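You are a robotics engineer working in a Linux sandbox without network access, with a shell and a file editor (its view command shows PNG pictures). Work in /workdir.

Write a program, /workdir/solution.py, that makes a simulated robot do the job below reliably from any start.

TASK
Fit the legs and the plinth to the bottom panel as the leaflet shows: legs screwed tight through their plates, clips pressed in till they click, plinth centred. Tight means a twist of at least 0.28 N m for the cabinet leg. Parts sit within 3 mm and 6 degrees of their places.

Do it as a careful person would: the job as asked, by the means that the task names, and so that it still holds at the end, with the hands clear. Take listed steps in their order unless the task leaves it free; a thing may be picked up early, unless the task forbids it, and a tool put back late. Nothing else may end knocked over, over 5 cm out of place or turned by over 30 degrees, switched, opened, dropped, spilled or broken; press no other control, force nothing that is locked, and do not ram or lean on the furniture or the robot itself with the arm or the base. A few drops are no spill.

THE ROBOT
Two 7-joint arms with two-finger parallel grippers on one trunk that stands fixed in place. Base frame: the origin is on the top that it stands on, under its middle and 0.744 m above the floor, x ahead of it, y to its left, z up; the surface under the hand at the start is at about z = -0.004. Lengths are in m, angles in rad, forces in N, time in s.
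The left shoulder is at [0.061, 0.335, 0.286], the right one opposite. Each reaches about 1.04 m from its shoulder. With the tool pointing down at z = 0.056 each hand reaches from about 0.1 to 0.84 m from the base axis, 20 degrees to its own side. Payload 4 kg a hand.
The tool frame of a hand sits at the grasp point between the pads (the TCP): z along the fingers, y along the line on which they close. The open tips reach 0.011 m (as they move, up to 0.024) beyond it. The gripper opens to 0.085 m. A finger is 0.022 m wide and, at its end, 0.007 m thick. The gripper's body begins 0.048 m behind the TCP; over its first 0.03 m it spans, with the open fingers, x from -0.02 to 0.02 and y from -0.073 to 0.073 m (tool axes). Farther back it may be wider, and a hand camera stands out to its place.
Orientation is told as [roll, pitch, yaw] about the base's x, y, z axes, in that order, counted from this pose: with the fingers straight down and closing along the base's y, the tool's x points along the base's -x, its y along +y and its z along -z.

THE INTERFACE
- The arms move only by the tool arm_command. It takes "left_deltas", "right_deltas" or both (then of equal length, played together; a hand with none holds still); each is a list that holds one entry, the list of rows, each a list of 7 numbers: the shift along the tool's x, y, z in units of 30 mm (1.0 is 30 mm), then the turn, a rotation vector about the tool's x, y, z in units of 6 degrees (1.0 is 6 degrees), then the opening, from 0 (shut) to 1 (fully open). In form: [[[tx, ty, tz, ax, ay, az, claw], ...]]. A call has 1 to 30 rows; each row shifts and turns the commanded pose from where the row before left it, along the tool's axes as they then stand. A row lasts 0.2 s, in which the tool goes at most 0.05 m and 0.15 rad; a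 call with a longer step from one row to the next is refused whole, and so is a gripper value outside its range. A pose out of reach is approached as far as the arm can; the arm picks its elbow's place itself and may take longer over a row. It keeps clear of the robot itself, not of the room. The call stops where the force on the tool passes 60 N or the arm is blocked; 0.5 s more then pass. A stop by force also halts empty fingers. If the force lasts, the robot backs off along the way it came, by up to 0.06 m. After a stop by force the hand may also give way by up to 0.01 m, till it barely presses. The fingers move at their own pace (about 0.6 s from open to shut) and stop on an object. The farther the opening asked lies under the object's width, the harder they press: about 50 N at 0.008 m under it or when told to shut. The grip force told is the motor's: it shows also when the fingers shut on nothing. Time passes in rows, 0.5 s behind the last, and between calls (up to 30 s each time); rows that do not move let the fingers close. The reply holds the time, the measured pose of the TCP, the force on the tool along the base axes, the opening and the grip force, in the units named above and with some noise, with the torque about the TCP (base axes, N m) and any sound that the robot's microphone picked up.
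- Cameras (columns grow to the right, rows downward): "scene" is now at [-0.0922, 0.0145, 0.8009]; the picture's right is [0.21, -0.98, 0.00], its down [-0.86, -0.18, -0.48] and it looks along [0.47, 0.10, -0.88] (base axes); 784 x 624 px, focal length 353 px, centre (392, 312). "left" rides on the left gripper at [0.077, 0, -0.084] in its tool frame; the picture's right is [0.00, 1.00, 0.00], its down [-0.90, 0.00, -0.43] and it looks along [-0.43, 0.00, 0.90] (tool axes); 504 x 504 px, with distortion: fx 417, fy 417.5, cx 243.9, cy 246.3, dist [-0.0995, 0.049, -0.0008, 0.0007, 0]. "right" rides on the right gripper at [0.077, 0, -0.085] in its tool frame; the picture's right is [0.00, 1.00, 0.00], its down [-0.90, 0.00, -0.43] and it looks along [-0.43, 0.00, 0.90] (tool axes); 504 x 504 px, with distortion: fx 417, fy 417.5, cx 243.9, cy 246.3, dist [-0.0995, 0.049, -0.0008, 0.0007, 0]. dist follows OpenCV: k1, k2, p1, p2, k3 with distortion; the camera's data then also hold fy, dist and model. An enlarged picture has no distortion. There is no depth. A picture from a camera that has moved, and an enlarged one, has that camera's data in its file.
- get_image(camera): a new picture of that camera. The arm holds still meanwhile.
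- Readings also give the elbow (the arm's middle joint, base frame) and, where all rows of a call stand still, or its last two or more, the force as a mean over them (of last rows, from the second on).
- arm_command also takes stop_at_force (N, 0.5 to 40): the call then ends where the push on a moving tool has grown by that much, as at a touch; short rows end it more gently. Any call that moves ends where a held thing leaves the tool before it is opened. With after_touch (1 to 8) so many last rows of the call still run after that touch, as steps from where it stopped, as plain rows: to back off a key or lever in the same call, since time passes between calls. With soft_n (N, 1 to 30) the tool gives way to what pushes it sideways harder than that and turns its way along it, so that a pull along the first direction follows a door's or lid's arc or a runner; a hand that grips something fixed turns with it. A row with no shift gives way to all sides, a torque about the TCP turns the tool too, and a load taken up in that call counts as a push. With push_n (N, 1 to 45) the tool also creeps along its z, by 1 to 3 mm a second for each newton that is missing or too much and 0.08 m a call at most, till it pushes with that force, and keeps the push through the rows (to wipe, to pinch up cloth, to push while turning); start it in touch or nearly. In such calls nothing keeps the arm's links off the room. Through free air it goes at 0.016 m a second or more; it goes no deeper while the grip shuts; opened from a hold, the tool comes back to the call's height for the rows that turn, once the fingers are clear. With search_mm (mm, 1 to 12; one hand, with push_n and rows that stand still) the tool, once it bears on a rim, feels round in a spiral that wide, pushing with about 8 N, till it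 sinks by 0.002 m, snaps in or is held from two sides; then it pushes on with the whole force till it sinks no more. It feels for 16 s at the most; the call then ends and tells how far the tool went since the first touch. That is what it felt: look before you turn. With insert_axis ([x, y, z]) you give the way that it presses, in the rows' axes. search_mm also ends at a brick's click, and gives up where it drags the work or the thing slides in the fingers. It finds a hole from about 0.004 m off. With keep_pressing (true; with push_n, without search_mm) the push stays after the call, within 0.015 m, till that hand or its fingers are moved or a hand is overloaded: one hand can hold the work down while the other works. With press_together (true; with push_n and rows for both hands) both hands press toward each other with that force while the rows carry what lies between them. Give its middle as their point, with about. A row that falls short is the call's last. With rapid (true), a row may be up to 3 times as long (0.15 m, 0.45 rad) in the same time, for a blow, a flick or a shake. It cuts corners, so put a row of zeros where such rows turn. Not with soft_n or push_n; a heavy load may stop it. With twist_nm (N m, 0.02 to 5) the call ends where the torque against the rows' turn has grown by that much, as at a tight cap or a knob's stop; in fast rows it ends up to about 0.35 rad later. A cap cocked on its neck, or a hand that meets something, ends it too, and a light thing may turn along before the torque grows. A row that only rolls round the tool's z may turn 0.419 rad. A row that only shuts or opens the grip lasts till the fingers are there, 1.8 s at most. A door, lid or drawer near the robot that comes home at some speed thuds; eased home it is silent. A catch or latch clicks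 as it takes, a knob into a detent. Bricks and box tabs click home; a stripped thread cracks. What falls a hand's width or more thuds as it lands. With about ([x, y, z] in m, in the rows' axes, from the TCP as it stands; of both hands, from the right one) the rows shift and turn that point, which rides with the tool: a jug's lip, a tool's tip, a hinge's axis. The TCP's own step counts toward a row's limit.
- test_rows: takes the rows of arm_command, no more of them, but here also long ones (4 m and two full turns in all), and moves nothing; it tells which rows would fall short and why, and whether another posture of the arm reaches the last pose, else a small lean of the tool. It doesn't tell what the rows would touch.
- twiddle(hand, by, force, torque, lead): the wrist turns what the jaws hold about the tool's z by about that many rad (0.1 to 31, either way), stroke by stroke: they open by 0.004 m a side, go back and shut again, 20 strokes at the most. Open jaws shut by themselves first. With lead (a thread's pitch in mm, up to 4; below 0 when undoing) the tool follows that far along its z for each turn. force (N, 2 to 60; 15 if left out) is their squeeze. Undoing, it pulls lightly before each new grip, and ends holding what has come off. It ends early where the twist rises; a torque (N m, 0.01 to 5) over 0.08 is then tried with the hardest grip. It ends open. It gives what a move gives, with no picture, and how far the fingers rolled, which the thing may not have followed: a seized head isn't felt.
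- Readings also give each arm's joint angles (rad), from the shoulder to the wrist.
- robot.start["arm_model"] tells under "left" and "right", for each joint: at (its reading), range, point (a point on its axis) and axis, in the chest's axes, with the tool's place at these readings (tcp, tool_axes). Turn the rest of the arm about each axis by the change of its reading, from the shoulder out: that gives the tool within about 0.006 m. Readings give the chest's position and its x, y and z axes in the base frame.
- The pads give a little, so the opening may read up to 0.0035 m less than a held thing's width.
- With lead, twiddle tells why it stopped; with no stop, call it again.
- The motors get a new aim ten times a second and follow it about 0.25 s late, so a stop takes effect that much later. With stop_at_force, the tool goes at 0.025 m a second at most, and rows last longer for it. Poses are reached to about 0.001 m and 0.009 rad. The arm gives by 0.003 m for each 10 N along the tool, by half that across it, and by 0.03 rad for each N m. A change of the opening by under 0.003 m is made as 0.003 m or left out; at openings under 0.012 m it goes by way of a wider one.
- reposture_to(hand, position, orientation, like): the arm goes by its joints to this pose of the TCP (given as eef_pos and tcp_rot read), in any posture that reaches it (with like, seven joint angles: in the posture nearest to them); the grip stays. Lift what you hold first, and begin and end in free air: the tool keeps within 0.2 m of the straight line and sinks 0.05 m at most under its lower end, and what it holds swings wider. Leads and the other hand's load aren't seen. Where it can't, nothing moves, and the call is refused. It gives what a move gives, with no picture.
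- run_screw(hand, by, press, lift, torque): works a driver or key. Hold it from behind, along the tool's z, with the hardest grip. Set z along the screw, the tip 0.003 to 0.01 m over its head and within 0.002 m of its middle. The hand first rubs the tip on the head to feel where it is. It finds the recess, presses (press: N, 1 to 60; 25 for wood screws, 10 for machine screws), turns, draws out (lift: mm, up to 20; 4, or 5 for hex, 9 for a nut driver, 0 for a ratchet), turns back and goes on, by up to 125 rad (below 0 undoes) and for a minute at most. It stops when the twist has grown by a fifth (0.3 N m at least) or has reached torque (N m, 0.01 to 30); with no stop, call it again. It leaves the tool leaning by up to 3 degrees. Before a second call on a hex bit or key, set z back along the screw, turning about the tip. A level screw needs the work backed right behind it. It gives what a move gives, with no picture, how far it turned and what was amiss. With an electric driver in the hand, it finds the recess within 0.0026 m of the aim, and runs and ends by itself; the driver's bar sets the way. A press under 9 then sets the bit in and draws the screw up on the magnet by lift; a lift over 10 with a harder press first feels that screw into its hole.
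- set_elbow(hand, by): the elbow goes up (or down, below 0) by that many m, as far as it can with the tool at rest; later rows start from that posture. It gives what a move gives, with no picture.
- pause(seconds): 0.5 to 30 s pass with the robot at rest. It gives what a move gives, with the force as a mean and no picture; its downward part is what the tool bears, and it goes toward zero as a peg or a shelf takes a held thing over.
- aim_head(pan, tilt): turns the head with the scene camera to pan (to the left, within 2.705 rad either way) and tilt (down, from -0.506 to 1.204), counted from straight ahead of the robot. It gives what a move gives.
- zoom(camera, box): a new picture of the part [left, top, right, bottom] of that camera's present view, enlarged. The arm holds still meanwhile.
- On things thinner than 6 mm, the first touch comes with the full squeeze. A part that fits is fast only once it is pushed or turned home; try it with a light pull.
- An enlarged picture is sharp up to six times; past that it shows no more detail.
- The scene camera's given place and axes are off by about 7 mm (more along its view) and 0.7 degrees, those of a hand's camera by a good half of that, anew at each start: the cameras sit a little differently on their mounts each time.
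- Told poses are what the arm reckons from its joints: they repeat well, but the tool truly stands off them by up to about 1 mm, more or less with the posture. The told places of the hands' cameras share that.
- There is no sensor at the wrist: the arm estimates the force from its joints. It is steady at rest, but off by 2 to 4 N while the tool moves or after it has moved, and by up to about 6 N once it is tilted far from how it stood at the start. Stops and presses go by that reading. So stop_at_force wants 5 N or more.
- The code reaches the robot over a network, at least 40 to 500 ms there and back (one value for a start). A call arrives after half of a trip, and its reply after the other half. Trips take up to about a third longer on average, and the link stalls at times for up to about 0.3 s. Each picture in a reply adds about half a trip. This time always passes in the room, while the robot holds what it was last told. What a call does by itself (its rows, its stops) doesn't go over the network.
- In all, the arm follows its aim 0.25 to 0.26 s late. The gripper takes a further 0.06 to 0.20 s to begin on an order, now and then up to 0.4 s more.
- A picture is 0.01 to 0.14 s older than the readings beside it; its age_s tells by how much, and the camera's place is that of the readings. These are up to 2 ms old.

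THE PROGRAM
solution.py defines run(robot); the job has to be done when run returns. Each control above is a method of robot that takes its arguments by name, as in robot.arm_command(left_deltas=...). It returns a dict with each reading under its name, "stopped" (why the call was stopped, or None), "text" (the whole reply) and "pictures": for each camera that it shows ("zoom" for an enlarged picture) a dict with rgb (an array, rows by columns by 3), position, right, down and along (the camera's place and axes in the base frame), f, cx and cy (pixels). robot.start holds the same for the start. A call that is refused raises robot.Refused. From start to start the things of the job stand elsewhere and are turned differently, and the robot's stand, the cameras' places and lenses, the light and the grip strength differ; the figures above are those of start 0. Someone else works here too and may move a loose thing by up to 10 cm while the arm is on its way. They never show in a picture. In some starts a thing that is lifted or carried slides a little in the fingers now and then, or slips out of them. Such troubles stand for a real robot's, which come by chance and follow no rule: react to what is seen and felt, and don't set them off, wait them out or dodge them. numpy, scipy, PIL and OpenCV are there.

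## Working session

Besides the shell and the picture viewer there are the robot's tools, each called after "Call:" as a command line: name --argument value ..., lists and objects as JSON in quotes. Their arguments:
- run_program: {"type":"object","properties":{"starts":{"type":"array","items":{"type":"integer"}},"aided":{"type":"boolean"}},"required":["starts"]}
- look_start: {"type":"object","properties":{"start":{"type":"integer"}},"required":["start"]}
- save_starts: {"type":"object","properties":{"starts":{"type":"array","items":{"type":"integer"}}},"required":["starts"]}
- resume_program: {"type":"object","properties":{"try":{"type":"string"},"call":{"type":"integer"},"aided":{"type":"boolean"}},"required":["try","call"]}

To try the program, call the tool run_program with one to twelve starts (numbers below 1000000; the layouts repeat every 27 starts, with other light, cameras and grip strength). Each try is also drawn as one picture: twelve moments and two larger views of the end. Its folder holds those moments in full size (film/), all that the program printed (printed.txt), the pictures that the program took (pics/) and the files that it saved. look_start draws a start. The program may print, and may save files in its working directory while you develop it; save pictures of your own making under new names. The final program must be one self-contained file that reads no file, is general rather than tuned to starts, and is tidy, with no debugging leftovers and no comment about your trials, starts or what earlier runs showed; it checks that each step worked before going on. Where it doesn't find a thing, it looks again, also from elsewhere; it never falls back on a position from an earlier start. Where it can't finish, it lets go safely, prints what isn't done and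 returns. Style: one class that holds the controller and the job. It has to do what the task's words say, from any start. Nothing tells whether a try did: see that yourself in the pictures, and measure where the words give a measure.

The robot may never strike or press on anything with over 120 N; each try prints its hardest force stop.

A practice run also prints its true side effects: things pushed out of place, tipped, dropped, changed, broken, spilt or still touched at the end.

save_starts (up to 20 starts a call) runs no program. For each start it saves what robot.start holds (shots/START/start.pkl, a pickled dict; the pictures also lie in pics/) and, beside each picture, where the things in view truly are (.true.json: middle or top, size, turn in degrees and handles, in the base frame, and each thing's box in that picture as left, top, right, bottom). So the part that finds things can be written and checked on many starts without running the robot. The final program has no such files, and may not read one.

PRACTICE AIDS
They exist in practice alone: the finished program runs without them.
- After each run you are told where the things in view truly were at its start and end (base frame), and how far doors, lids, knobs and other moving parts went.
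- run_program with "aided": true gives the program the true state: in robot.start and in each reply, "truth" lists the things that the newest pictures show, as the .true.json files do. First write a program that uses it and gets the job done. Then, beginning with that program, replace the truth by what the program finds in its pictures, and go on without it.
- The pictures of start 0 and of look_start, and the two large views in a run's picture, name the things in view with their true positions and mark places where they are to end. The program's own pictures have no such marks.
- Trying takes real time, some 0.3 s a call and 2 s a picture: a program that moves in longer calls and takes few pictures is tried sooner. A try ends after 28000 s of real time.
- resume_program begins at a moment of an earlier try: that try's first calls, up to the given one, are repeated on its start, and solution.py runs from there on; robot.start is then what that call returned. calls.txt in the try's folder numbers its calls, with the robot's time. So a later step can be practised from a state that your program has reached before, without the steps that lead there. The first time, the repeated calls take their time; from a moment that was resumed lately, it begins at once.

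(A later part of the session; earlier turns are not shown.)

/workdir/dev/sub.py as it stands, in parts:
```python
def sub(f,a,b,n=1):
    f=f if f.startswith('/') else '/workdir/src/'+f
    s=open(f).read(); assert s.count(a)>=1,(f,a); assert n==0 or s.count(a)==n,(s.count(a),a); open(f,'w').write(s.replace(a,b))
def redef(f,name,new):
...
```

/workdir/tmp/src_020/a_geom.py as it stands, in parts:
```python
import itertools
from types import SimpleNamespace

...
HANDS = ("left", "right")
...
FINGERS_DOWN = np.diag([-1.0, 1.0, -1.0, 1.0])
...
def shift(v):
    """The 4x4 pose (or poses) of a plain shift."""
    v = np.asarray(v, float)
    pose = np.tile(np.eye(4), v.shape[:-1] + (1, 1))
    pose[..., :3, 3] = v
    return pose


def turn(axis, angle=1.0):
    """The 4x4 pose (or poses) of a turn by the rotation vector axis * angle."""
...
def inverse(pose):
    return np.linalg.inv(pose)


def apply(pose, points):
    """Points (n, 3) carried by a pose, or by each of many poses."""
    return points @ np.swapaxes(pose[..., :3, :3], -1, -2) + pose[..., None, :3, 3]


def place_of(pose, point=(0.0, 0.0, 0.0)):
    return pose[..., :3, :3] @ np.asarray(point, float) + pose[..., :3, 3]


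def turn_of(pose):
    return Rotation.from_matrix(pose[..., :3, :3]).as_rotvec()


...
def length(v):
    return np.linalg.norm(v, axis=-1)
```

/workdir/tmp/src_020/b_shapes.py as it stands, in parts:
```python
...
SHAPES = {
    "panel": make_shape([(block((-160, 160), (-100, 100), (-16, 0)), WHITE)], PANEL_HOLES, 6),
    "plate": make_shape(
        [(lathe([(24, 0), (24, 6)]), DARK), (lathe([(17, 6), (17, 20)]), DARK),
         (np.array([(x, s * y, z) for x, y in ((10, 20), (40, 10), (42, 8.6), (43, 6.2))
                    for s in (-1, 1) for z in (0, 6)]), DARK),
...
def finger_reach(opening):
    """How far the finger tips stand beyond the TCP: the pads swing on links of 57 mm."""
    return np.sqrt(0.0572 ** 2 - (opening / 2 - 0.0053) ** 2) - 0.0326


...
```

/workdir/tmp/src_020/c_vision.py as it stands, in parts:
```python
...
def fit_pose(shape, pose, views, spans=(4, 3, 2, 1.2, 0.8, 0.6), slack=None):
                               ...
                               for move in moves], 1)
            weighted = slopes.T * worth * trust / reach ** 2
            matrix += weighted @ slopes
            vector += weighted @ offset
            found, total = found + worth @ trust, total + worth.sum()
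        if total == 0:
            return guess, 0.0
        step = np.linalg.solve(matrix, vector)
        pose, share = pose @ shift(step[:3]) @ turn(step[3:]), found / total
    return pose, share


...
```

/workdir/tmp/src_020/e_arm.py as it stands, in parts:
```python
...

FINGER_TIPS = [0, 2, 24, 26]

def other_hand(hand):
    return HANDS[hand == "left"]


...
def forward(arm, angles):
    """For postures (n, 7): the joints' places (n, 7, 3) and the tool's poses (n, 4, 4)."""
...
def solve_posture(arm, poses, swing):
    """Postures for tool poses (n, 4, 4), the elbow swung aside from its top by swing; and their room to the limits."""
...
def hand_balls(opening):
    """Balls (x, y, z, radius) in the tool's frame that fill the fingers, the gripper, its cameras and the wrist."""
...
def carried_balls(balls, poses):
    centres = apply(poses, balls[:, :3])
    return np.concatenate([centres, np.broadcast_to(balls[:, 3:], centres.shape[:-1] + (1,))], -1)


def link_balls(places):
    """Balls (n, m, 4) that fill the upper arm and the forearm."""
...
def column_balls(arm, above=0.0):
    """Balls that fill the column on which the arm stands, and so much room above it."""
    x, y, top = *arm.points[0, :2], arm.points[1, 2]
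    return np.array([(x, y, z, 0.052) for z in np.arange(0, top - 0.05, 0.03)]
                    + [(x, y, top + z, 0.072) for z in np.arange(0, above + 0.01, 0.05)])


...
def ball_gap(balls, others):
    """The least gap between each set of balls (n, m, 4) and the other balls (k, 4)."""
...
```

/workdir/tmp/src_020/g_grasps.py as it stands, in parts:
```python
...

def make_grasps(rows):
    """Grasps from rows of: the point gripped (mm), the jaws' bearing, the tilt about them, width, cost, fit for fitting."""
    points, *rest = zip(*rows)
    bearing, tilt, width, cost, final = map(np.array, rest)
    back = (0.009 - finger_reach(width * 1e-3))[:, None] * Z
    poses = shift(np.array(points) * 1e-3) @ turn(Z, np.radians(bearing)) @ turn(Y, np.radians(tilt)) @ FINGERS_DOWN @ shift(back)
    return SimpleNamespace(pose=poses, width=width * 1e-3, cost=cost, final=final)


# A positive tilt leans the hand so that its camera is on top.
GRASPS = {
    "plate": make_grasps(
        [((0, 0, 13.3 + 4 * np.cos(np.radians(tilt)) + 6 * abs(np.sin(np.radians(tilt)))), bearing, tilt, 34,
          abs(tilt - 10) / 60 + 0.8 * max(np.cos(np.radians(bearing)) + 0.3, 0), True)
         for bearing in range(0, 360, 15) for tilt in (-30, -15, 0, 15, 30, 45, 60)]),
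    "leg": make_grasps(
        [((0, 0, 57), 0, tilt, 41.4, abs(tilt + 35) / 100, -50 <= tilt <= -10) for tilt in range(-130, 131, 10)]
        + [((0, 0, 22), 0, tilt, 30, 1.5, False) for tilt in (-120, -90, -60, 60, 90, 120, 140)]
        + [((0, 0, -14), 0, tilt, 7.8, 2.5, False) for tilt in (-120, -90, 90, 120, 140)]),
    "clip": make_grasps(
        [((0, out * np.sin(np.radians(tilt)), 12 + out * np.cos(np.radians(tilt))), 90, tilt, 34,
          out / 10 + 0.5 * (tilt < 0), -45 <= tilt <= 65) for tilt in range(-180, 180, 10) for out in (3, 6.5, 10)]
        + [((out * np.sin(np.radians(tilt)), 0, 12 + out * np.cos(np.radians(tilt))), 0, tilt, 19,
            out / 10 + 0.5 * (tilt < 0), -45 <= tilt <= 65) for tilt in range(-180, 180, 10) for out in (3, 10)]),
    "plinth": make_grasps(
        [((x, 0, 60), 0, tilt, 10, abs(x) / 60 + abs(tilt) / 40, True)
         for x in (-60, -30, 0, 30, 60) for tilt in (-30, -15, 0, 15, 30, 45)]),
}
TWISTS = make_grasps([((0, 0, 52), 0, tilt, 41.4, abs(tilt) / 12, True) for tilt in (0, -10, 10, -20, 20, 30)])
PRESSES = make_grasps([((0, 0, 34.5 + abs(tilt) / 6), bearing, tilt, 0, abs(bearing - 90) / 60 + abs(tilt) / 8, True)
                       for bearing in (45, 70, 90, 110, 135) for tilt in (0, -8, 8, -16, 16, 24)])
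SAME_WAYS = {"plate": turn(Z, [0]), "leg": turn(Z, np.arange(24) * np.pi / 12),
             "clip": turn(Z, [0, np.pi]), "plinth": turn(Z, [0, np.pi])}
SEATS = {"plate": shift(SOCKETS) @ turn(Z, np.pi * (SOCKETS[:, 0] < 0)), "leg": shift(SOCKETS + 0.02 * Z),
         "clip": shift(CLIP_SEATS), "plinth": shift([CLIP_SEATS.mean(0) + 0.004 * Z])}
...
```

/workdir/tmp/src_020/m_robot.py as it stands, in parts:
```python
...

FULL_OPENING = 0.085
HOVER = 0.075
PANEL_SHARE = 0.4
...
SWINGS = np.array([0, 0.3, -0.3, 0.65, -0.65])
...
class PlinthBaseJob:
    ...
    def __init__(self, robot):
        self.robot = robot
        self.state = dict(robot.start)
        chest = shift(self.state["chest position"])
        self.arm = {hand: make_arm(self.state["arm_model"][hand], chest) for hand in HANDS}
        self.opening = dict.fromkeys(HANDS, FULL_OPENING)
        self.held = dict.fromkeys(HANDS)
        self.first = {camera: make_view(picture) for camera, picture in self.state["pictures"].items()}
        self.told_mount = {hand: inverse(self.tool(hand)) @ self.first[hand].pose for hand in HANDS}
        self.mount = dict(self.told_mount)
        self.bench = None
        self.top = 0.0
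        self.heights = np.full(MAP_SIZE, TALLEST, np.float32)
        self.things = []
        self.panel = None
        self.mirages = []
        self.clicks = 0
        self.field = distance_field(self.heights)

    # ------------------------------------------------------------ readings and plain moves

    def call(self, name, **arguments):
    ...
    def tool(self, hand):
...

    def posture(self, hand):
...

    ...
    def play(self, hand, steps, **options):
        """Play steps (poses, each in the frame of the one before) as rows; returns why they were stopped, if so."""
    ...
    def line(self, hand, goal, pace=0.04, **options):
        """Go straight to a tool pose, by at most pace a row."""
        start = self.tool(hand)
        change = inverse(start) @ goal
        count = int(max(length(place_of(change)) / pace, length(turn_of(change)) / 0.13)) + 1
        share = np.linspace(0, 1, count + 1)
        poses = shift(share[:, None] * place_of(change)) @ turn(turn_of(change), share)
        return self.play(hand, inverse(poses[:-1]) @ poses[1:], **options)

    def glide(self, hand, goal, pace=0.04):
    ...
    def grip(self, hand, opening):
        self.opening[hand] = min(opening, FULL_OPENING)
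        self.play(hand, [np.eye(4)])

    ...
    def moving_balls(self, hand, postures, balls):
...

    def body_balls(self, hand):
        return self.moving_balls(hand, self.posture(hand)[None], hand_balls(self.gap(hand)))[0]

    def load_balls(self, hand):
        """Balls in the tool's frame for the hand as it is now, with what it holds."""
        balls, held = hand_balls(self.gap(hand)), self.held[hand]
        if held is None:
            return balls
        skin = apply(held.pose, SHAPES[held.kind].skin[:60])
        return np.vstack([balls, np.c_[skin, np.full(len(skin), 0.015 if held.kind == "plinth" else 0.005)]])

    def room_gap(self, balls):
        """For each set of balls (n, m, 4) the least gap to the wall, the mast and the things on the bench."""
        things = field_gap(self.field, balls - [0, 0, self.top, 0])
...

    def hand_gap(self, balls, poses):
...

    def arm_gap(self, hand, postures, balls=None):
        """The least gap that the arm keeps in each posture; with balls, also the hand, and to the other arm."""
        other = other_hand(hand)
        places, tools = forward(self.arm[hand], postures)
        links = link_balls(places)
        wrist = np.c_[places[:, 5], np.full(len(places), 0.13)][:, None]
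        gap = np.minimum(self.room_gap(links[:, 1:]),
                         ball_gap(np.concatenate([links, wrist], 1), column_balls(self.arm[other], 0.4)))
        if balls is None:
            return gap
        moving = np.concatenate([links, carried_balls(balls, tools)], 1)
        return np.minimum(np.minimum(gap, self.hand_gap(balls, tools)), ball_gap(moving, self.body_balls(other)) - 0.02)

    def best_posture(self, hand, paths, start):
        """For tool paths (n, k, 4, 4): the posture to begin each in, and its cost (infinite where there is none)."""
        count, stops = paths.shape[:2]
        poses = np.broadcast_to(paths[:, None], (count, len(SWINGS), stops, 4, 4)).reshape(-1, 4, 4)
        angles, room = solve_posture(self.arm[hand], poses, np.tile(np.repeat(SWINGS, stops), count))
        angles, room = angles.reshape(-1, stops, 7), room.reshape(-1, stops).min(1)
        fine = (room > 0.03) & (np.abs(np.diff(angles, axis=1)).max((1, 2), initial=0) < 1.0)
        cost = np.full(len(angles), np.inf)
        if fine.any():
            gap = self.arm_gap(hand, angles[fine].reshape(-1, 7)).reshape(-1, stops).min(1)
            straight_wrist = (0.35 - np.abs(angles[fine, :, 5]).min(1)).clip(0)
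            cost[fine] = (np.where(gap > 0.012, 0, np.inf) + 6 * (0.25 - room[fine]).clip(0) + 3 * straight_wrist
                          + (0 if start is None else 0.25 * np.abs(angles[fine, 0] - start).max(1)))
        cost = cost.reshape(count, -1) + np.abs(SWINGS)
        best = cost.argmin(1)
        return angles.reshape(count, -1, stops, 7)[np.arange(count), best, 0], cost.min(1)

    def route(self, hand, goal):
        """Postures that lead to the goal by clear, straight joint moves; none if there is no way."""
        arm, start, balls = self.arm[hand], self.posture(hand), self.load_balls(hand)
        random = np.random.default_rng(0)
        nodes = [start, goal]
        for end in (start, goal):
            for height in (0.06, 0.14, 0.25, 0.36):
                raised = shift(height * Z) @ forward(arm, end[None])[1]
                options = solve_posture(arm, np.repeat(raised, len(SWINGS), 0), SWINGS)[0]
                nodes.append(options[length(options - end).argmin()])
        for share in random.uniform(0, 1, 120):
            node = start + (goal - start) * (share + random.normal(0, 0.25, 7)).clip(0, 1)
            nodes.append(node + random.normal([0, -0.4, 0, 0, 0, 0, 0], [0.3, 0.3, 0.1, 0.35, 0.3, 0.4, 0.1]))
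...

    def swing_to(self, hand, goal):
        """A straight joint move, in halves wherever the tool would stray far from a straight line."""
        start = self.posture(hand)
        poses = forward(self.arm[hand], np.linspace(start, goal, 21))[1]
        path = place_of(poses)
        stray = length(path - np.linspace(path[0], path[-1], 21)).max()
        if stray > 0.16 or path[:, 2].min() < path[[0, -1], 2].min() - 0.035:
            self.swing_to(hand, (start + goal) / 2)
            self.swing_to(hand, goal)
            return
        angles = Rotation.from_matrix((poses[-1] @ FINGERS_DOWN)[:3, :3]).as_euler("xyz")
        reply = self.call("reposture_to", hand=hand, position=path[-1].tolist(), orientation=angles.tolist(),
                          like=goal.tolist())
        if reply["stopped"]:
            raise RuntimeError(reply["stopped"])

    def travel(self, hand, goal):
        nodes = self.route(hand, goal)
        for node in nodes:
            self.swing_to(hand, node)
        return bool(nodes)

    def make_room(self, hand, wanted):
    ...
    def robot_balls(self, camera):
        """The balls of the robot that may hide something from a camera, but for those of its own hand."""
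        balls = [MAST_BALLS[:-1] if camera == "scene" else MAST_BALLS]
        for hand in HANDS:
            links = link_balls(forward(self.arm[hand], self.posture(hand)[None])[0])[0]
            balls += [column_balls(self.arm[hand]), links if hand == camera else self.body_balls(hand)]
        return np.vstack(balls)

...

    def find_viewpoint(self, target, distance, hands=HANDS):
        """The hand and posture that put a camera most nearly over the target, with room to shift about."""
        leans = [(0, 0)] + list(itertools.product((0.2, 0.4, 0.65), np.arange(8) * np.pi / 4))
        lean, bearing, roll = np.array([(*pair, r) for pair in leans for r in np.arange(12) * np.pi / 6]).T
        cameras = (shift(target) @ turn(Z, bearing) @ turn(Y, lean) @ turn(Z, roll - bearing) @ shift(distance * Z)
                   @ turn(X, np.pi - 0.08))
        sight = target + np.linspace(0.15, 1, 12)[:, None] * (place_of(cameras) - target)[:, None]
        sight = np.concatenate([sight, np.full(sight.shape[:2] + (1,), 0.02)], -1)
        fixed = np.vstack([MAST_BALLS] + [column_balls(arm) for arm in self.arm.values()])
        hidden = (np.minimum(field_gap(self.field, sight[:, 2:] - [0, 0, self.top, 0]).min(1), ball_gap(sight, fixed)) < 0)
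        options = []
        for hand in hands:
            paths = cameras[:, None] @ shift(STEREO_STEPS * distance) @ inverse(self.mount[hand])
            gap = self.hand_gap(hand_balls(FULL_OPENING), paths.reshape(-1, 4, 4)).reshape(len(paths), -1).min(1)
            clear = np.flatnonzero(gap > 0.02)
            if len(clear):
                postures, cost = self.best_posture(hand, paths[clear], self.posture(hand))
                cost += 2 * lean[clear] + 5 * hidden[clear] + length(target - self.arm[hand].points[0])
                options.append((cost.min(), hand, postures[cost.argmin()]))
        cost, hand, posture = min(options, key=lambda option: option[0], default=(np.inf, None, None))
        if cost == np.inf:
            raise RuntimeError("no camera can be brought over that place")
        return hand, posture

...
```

```bash
cd /workdir && cat > tmp/ed.py <<'EOF'
exec(open('/workdir/dev/sub.py').read())
R='m_robot.py'
sub(R,"        self.clicks = 0\n","        self.clicks = 0\n        self.mishaps = 0\n        self.reviewed = set()\n        self.random = np.random.default_rng(0)\n")
redef(R,'body_balls','''
    def body_balls(self, hand):
        return self.moving_balls(hand, self.posture(hand)[None], self.load_balls(hand))[0]
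''')
redef(R,'load_balls','''
    def load_balls(self, hand):
        """Balls in the tool's frame for the hand as it is now, with what it holds."""
        balls, held = hand_balls(self.gap(hand)), self.held[hand]
        if held is None:
            return balls
        shape = SHAPES[held.kind]
        skin = apply(held.pose, shape.edge[::4] if held.kind == "plinth" else shape.skin[:60])
        return np.vstack([balls, np.c_[skin, np.full(len(skin), 0.0101 if held.kind == "plinth" else 0.005)]])
''')
redef(R,'arm_gap','''
    def arm_gap(self, hand, postures, balls=None):
        """The least gap that the arm keeps in each posture; with balls, also the hand, and to the other arm."""
        other = other_hand(hand)
        places, tools = forward(self.arm[hand], postures)
        links = link_balls(places)
        wrist = np.c_[places[:, 5], np.full(len(places), 0.095)][:, None]
        gap = np.minimum(self.room_gap(links[:, 1:]),
                         ball_gap(np.concatenate([links, wrist], 1), column_balls(self.arm[other], 0.4)))
        if balls is None:
            return gap
        if self.held[hand]:
            gap = np.minimum(gap, (place_of(tools) @ self.bench.way - self.bench.front) / 4)
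        moving = np.concatenate([links, carried_balls(balls, tools)], 1)
        return np.minimum(np.minimum(gap, self.hand_gap(balls, tools)), ball_gap(moving, self.body_balls(other)) - 0.02)
''')
redef(R,'best_posture','''
    def best_posture(self, hand, paths):
        """For tool paths (n, k, 4, 4): the posture to begin each in, and its cost (infinite where there is none)."""
        count, stops = paths.shape[:2]
        poses = np.broadcast_to(paths[:, None], (count, len(SWINGS), stops, 4, 4)).reshape(-1, 4, 4)
        angles, room = solve_posture(self.arm[hand], poses, np.tile(np.repeat(SWINGS, stops), count))
        angles, room = angles.reshape(-1, stops, 7), room.reshape(-1, stops).min(1)
        fine = (room > 0.03) & (np.abs(np.diff(angles, axis=1)).max((1, 2), initial=0) < 1.0)
        cost = np.full(len(angles), np.inf)
        if fine.any():
            gap = self.arm_gap(hand, angles[fine].reshape(-1, 7)).reshape(-1, stops).min(1)
            straight_wrist = (0.35 - np.abs(angles[fine, :, 5]).min(1)).clip(0)
            cost[fine] = (np.where(gap > 0.012, 40 * (0.045 - gap).clip(0), np.inf) + 6 * (0.25 - room[fine]).clip(0)
                          + 3 * straight_wrist)
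        cost = cost.reshape(count, -1) + np.abs(SWINGS) + self.doubt(len(SWINGS))
        best = cost.argmin(1)
        return angles.reshape(count, -1, stops, 7)[np.arange(count), best, 0], cost.min(1) + self.doubt(count) + self.doubt()

    def doubt(self, count=None):
        """Chance costs that grow with the mishaps in a row, so that another way gets its turn."""
        return 0.7 * min(self.mishaps, 4) * self.random.uniform(size=count)

    def effort(self, hand, postures):
        return 0.15 * np.abs(postures - self.posture(hand)).max(-1)
''')
sub(R,"        random = np.random.default_rng(0)\n        nodes","        random, nodes")
sub(R,"        random, nodes = [start, goal]","        random, nodes = self.random, [start, goal]")
redef(R,'swing_to','''
    def swing_to(self, hand, goal):
        """A straight joint move, in halves where the tool would stray far from a straight line or it is refused."""
        start = self.posture(hand)
        poses = forward(self.arm[hand], np.linspace(start, goal, 21))[1]
        path = place_of(poses)
        stray = length(path - np.linspace(path[0], path[-1], 21)).max()
        if stray < 0.16 and path[:, 2].min() > path[[0, -1], 2].min() - 0.035:
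            angles = Rotation.from_matrix((poses[-1] @ FINGERS_DOWN)[:3, :3]).as_euler("xyz")
            try:
                stopped = self.call("reposture_to", hand=hand, position=path[-1].tolist(), orientation=angles.tolist(),
                                    like=goal.tolist())["stopped"]
            except RuntimeError:
                if np.abs(goal - start).max() < 0.5:
                    raise
            else:
                if stopped:
                    raise RuntimeError(stopped)
                return
        self.swing_to(hand, (start + goal) / 2)
        self.swing_to(hand, goal)
''')
sub(R,"""                postures, cost = self.best_posture(hand, paths[clear], self.posture(hand))
                cost += 2 * lean[clear] + 5 * hidden[clear] + length(target - self.arm[hand].points[0])
""","""                postures, cost = self.best_posture(hand, paths[clear])
                cost += 2 * lean[clear] + 5 * hidden[clear] + length(target - self.arm[hand].points[0])
                cost += 1.7 * self.effort(hand, postures) + 3 * bool(self.held[hand])
""")
sub(R,"def find_viewpoint(self, target, distance, hands=HANDS):","def find_viewpoint(self, target, distance):")
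sub(R,"        for hand in hands:\n","        for hand in HANDS:\n")
redef(R,'play','''
    def follow(self, hand, poses, **options):
        """Take the tool through the poses, one in each row; returns why it was stopped, if so."""
        claw = min(self.opening[hand] / FULL_OPENING, 1.0)
        rows = [[*map(float, place_of(step) / 0.03), *map(float, turn_of(step) / np.radians(6)), float(claw)]
                for step in inverse(np.array([self.tool(hand), *poses[:-1]])) @ poses]
        for first in range(0, len(rows), 30):
            reply = self.call("arm_command", **{hand + "_deltas": [rows[first:first + 30]]}, **options)
            if reply["stopped"]:
                return reply["stopped"]
        return None
''')
sub(R,"""        share = np.linspace(0, 1, count + 1)
        poses = shift(share[:, None] * place_of(change)) @ turn(turn_of(change), share)
        return self.play(hand, inverse(poses[:-1]) @ poses[1:], **options)
""","""        share = np.linspace(0, 1, count + 1)[1:]
        return self.follow(hand, start @ shift(share[:, None] * place_of(change)) @ turn(turn_of(change), share), **options)
""")
sub(R,"self.play(hand, [np.eye(4)])","self.follow(hand, [self.tool(hand)])")
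sub('c_vision.py',"share = pose @ shift(step[:3]) @ turn(step[3:]), found / total","share = pose @ shift(step[:3]) @ turn(step[3:]), found / max(total, 40)")

G='g_grasps.py'
redef(G,'make_grasps','''
def make_grasps(rows):
    """Grasps from rows of: the point gripped (mm), the jaws' turn, the tilt about them, width, cost, fit for fitting."""
    points, jaws, tilt, width, cost, final = map(np.array, zip(*rows))
    back = (0.009 - finger_reach(width * 1e-3))[:, None] * Z
    poses = shift(points * 1e-3) @ turn(np.radians(jaws)) @ turn(Y, np.radians(tilt)) @ FINGERS_DOWN @ shift(back)
    return SimpleNamespace(pose=poses, width=width * 1e-3, cost=cost, final=final)
''')
s=open('src/'+G).read()
a=s.index('GRASPS = {'); b=s.index('SAME_WAYS = ')
s=s[:a]+'''GRASPS = {
    "plate": make_grasps(
        [((0, 0, 13.3 + 4 * np.cos(np.radians(tilt)) + 6 * abs(np.sin(np.radians(tilt)))), bearing * Z, tilt, 34,
          abs(tilt - 10) / 60 + 0.8 * max(np.cos(np.radians(bearing)) + 0.3, 0), -30 <= tilt <= 60)
         for bearing in range(0, 360, 15) for tilt in (-80, -30, -15, 0, 15, 30, 45, 60, 80)]
        + [((0, 0, 3), bearing * Z, tilt, 48, 1.5, False)
           for bearing in (-40, 0, 40, 140, 180, 220) for tilt in range(90, 271, 30)]),
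    "leg": make_grasps(
        [((0, 0, 57), 0 * Z, tilt, 41.4, abs(tilt + 35) / 100, -50 <= tilt <= -10) for tilt in range(-130, 131, 10)]
        + [((0, 0, 22), 0 * Z, tilt, 30, 1.5, False) for tilt in (-120, -90, -60, 60, 90, 120, 140)]
        + [((0, 0, -14), 0 * Z, tilt, 7.8, 2.5, False) for tilt in (-120, -90, 90, 120, 140)]),
    "clip": make_grasps(
        [(place_of(turn(Z, np.radians(bearing)) @ turn(Y, np.radians(tilt)), out * Z) + 12 * Z, bearing * Z, tilt, width,
          out / 10 + 0.5 * (tilt < 0), -45 <= tilt <= 65)
         for bearing, width in ((90, 34), (0, 19)) for tilt in range(-180, 180, 10) for out in (3, 6.5, 10)]),
    "plinth": make_grasps(
        [((x, 0, 60), 0 * Z, tilt, 10, abs(x) / 60 + abs(tilt) / 40, True)
         for x in (-60, -30, 0, 30, 60) for tilt in (-30, -15, 0, 15, 30, 45)]
        + [((x, -5.5, 38), 90 * X, tilt, 76, 1 + abs(x) / 60, False) for x in (-30, 0, 30) for tilt in (0, 20)]),
}
TWISTS = make_grasps([((0, 0, 52), 0 * Z, tilt, 41.4, abs(tilt) / 12, True) for tilt in (0, -10, 10, -20, 20, 30)])
PRESSES = make_grasps([((0, 0, 34.5 + abs(tilt) / 6), bearing * Z, tilt, 0, abs(bearing - 90) / 60 + abs(tilt) / 8, True)
                       for bearing in (45, 70, 90, 110, 135) for tilt in (0, -8, 8, -16, 16, 24)])
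'''+s[b:]+'''

def gripping_balls(width, play):
    """The hand's balls, with the fingers both open by the play and shut on that width."""
    return np.vstack([hand_balls(min(width + 2 * play, FULL_OPENING)), hand_balls(width)[FINGER_TIPS]])


def passing_costs(kind, tool, width):
    """While one hand holds a part (tool: its pose on the part), the cost of the other's grasps, each way round."""
    grasps = GRASPS[kind]
    takers = SAME_WAYS[kind][:, None] @ grasps.pose
    facing, gap = takers[..., :3, 2] @ tool[:3, 2], np.zeros(takers.shape[:2])
    giver = carried_balls(gripping_balls(width, 0.007), tool)
    for width in np.unique(grasps.width):
        some = (facing < 0.35) & (grasps.width == width)
        if some.any():
            gap[some] = ball_gap(carried_balls(gripping_balls(width, 0.007), takers[some]), giver)
    return np.where(gap > 0.003, 250 * (0.007 - gap).clip(0), np.inf) + 0.5 * np.abs(facing + 0.2) + 4.5


@functools.cache
def passing_table(kind):
    """The cost of a hand-over from each grasp to each other."""
    return np.array([passing_costs(kind, *grasp).min(0) for grasp in zip(GRASPS[kind].pose, GRASPS[kind].width)])
'''
open('src/'+G,'w').write(s)
sub('a_geom.py','import itertools\n','import functools\nimport itertools\n')
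sub(R,"FULL_OPENING = 0.085\n","")
sub('e_arm.py',"FINGER_TIPS = ","FULL_OPENING = 0.085\nFINGER_TIPS = ")
EOF
python3 tmp/ed.py && python3 - <<'EOF'
exec(open('/workdir/dev/lib.py').read())
for k in GRASPS:
    t=time.time(); T=passing_table(k); print(k,T.shape,np.isfinite(T).mean(),time.time()-t, np.isfinite(T[:,GRASPS[k].final]).any(1).mean())
T=passing_table('clip'); G=GRASPS['clip']
print(T[[3*k for k in range(36)]][:,[108+3*18,108+3*18+1,108+3*18+2]].T.round(1))
print(passing_table('plinth')[30:,:30].round(1))
EOF
```

```text
plate (258, 258) 0.135448590829878 0.8676471710205078 0.2558139534883721
leg (39, 39) 0.6193293885601578 0.7418150901794434 0.5897435897435898
clip (216, 216) 0.1929869684499314 1.2543525695800781 0.5925925925925926
plinth (36, 36) 0.26851851851851855 0.021250247955322266 0.4722222222222222
[[4.9 4.9 4.9 4.8 4.8 4.7 4.6 4.6 4.5 4.6 4.7 4.8 inf inf inf inf inf inf inf inf inf inf inf inf inf inf inf 4.6 4.5 4.6 4.6 4.7 4.8 4.8 4.9 4.9]
 [4.9 4.9 4.9 4.8 4.8 4.7 4.6 4.6 4.5 4.6 4.7 4.8 inf inf inf inf inf inf inf inf inf inf inf inf inf inf inf 4.6 4.5 4.6 4.6 4.7 4.8 4.8 4.9 4.9]
 [4.9 4.9 4.9 4.8 4.8 4.7 4.6 4.6 4.5 4.6 4.7 4.8 inf inf inf inf inf inf inf inf inf inf inf inf inf inf inf 4.6 4.5 4.6 4.6 4.7 4.8 4.8 4.9 4.9]]
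[[4.6 4.6 4.6 4.6 4.6 5.  4.6 4.6 4.6 4.6 4.9 inf 4.6 4.6 inf 4.6 4.6 4.6 4.9 4.6 4.6 4.6 4.6 4.6 4.6 4.6 4.6 4.6 4.6 4.6]
 [4.5 4.6 4.6 4.6 4.5 inf 4.7 4.6 4.6 5.4 inf inf 5.7 inf inf inf 5.7 4.7 inf 5.4 4.6 4.6 4.7 4.7 4.5 4.6 4.6 4.6 4.5 4.5]
 [4.6 4.6 4.6 4.6 4.9 inf 4.6 4.6 inf inf inf inf inf inf inf inf inf inf inf inf inf 4.6 4.6 4.6 4.9 4.6 4.6 4.6 4.6 4.6]
 [4.5 4.6 4.6 4.6 4.7 inf 4.5 4.6 4.6 inf inf inf inf inf inf inf inf inf inf inf 4.6 4.6 4.5 4.5 4.7 4.6 4.6 4.6 4.5 4.5]
 [4.6 4.6 4.6 4.6 4.6 5.  4.6 4.6 4.6 4.6 4.9 inf 4.6 4.6 inf 4.6 4.6 4.6 4.9 4.6 4.6 4.6 4.6 4.6 4.6 4.6 4.6 4.6 4.6 4.6]
 [4.5 4.6 4.6 4.6 4.7 4.7 4.5 4.6 4.6 4.6 4.7 inf 4.5 4.6 4.6 4.6 4.5 4.5 4.7 4.6 4.6 4.6 4.5 4.5 inf 4.6 4.6 4.6 4.5 4.5]]
```

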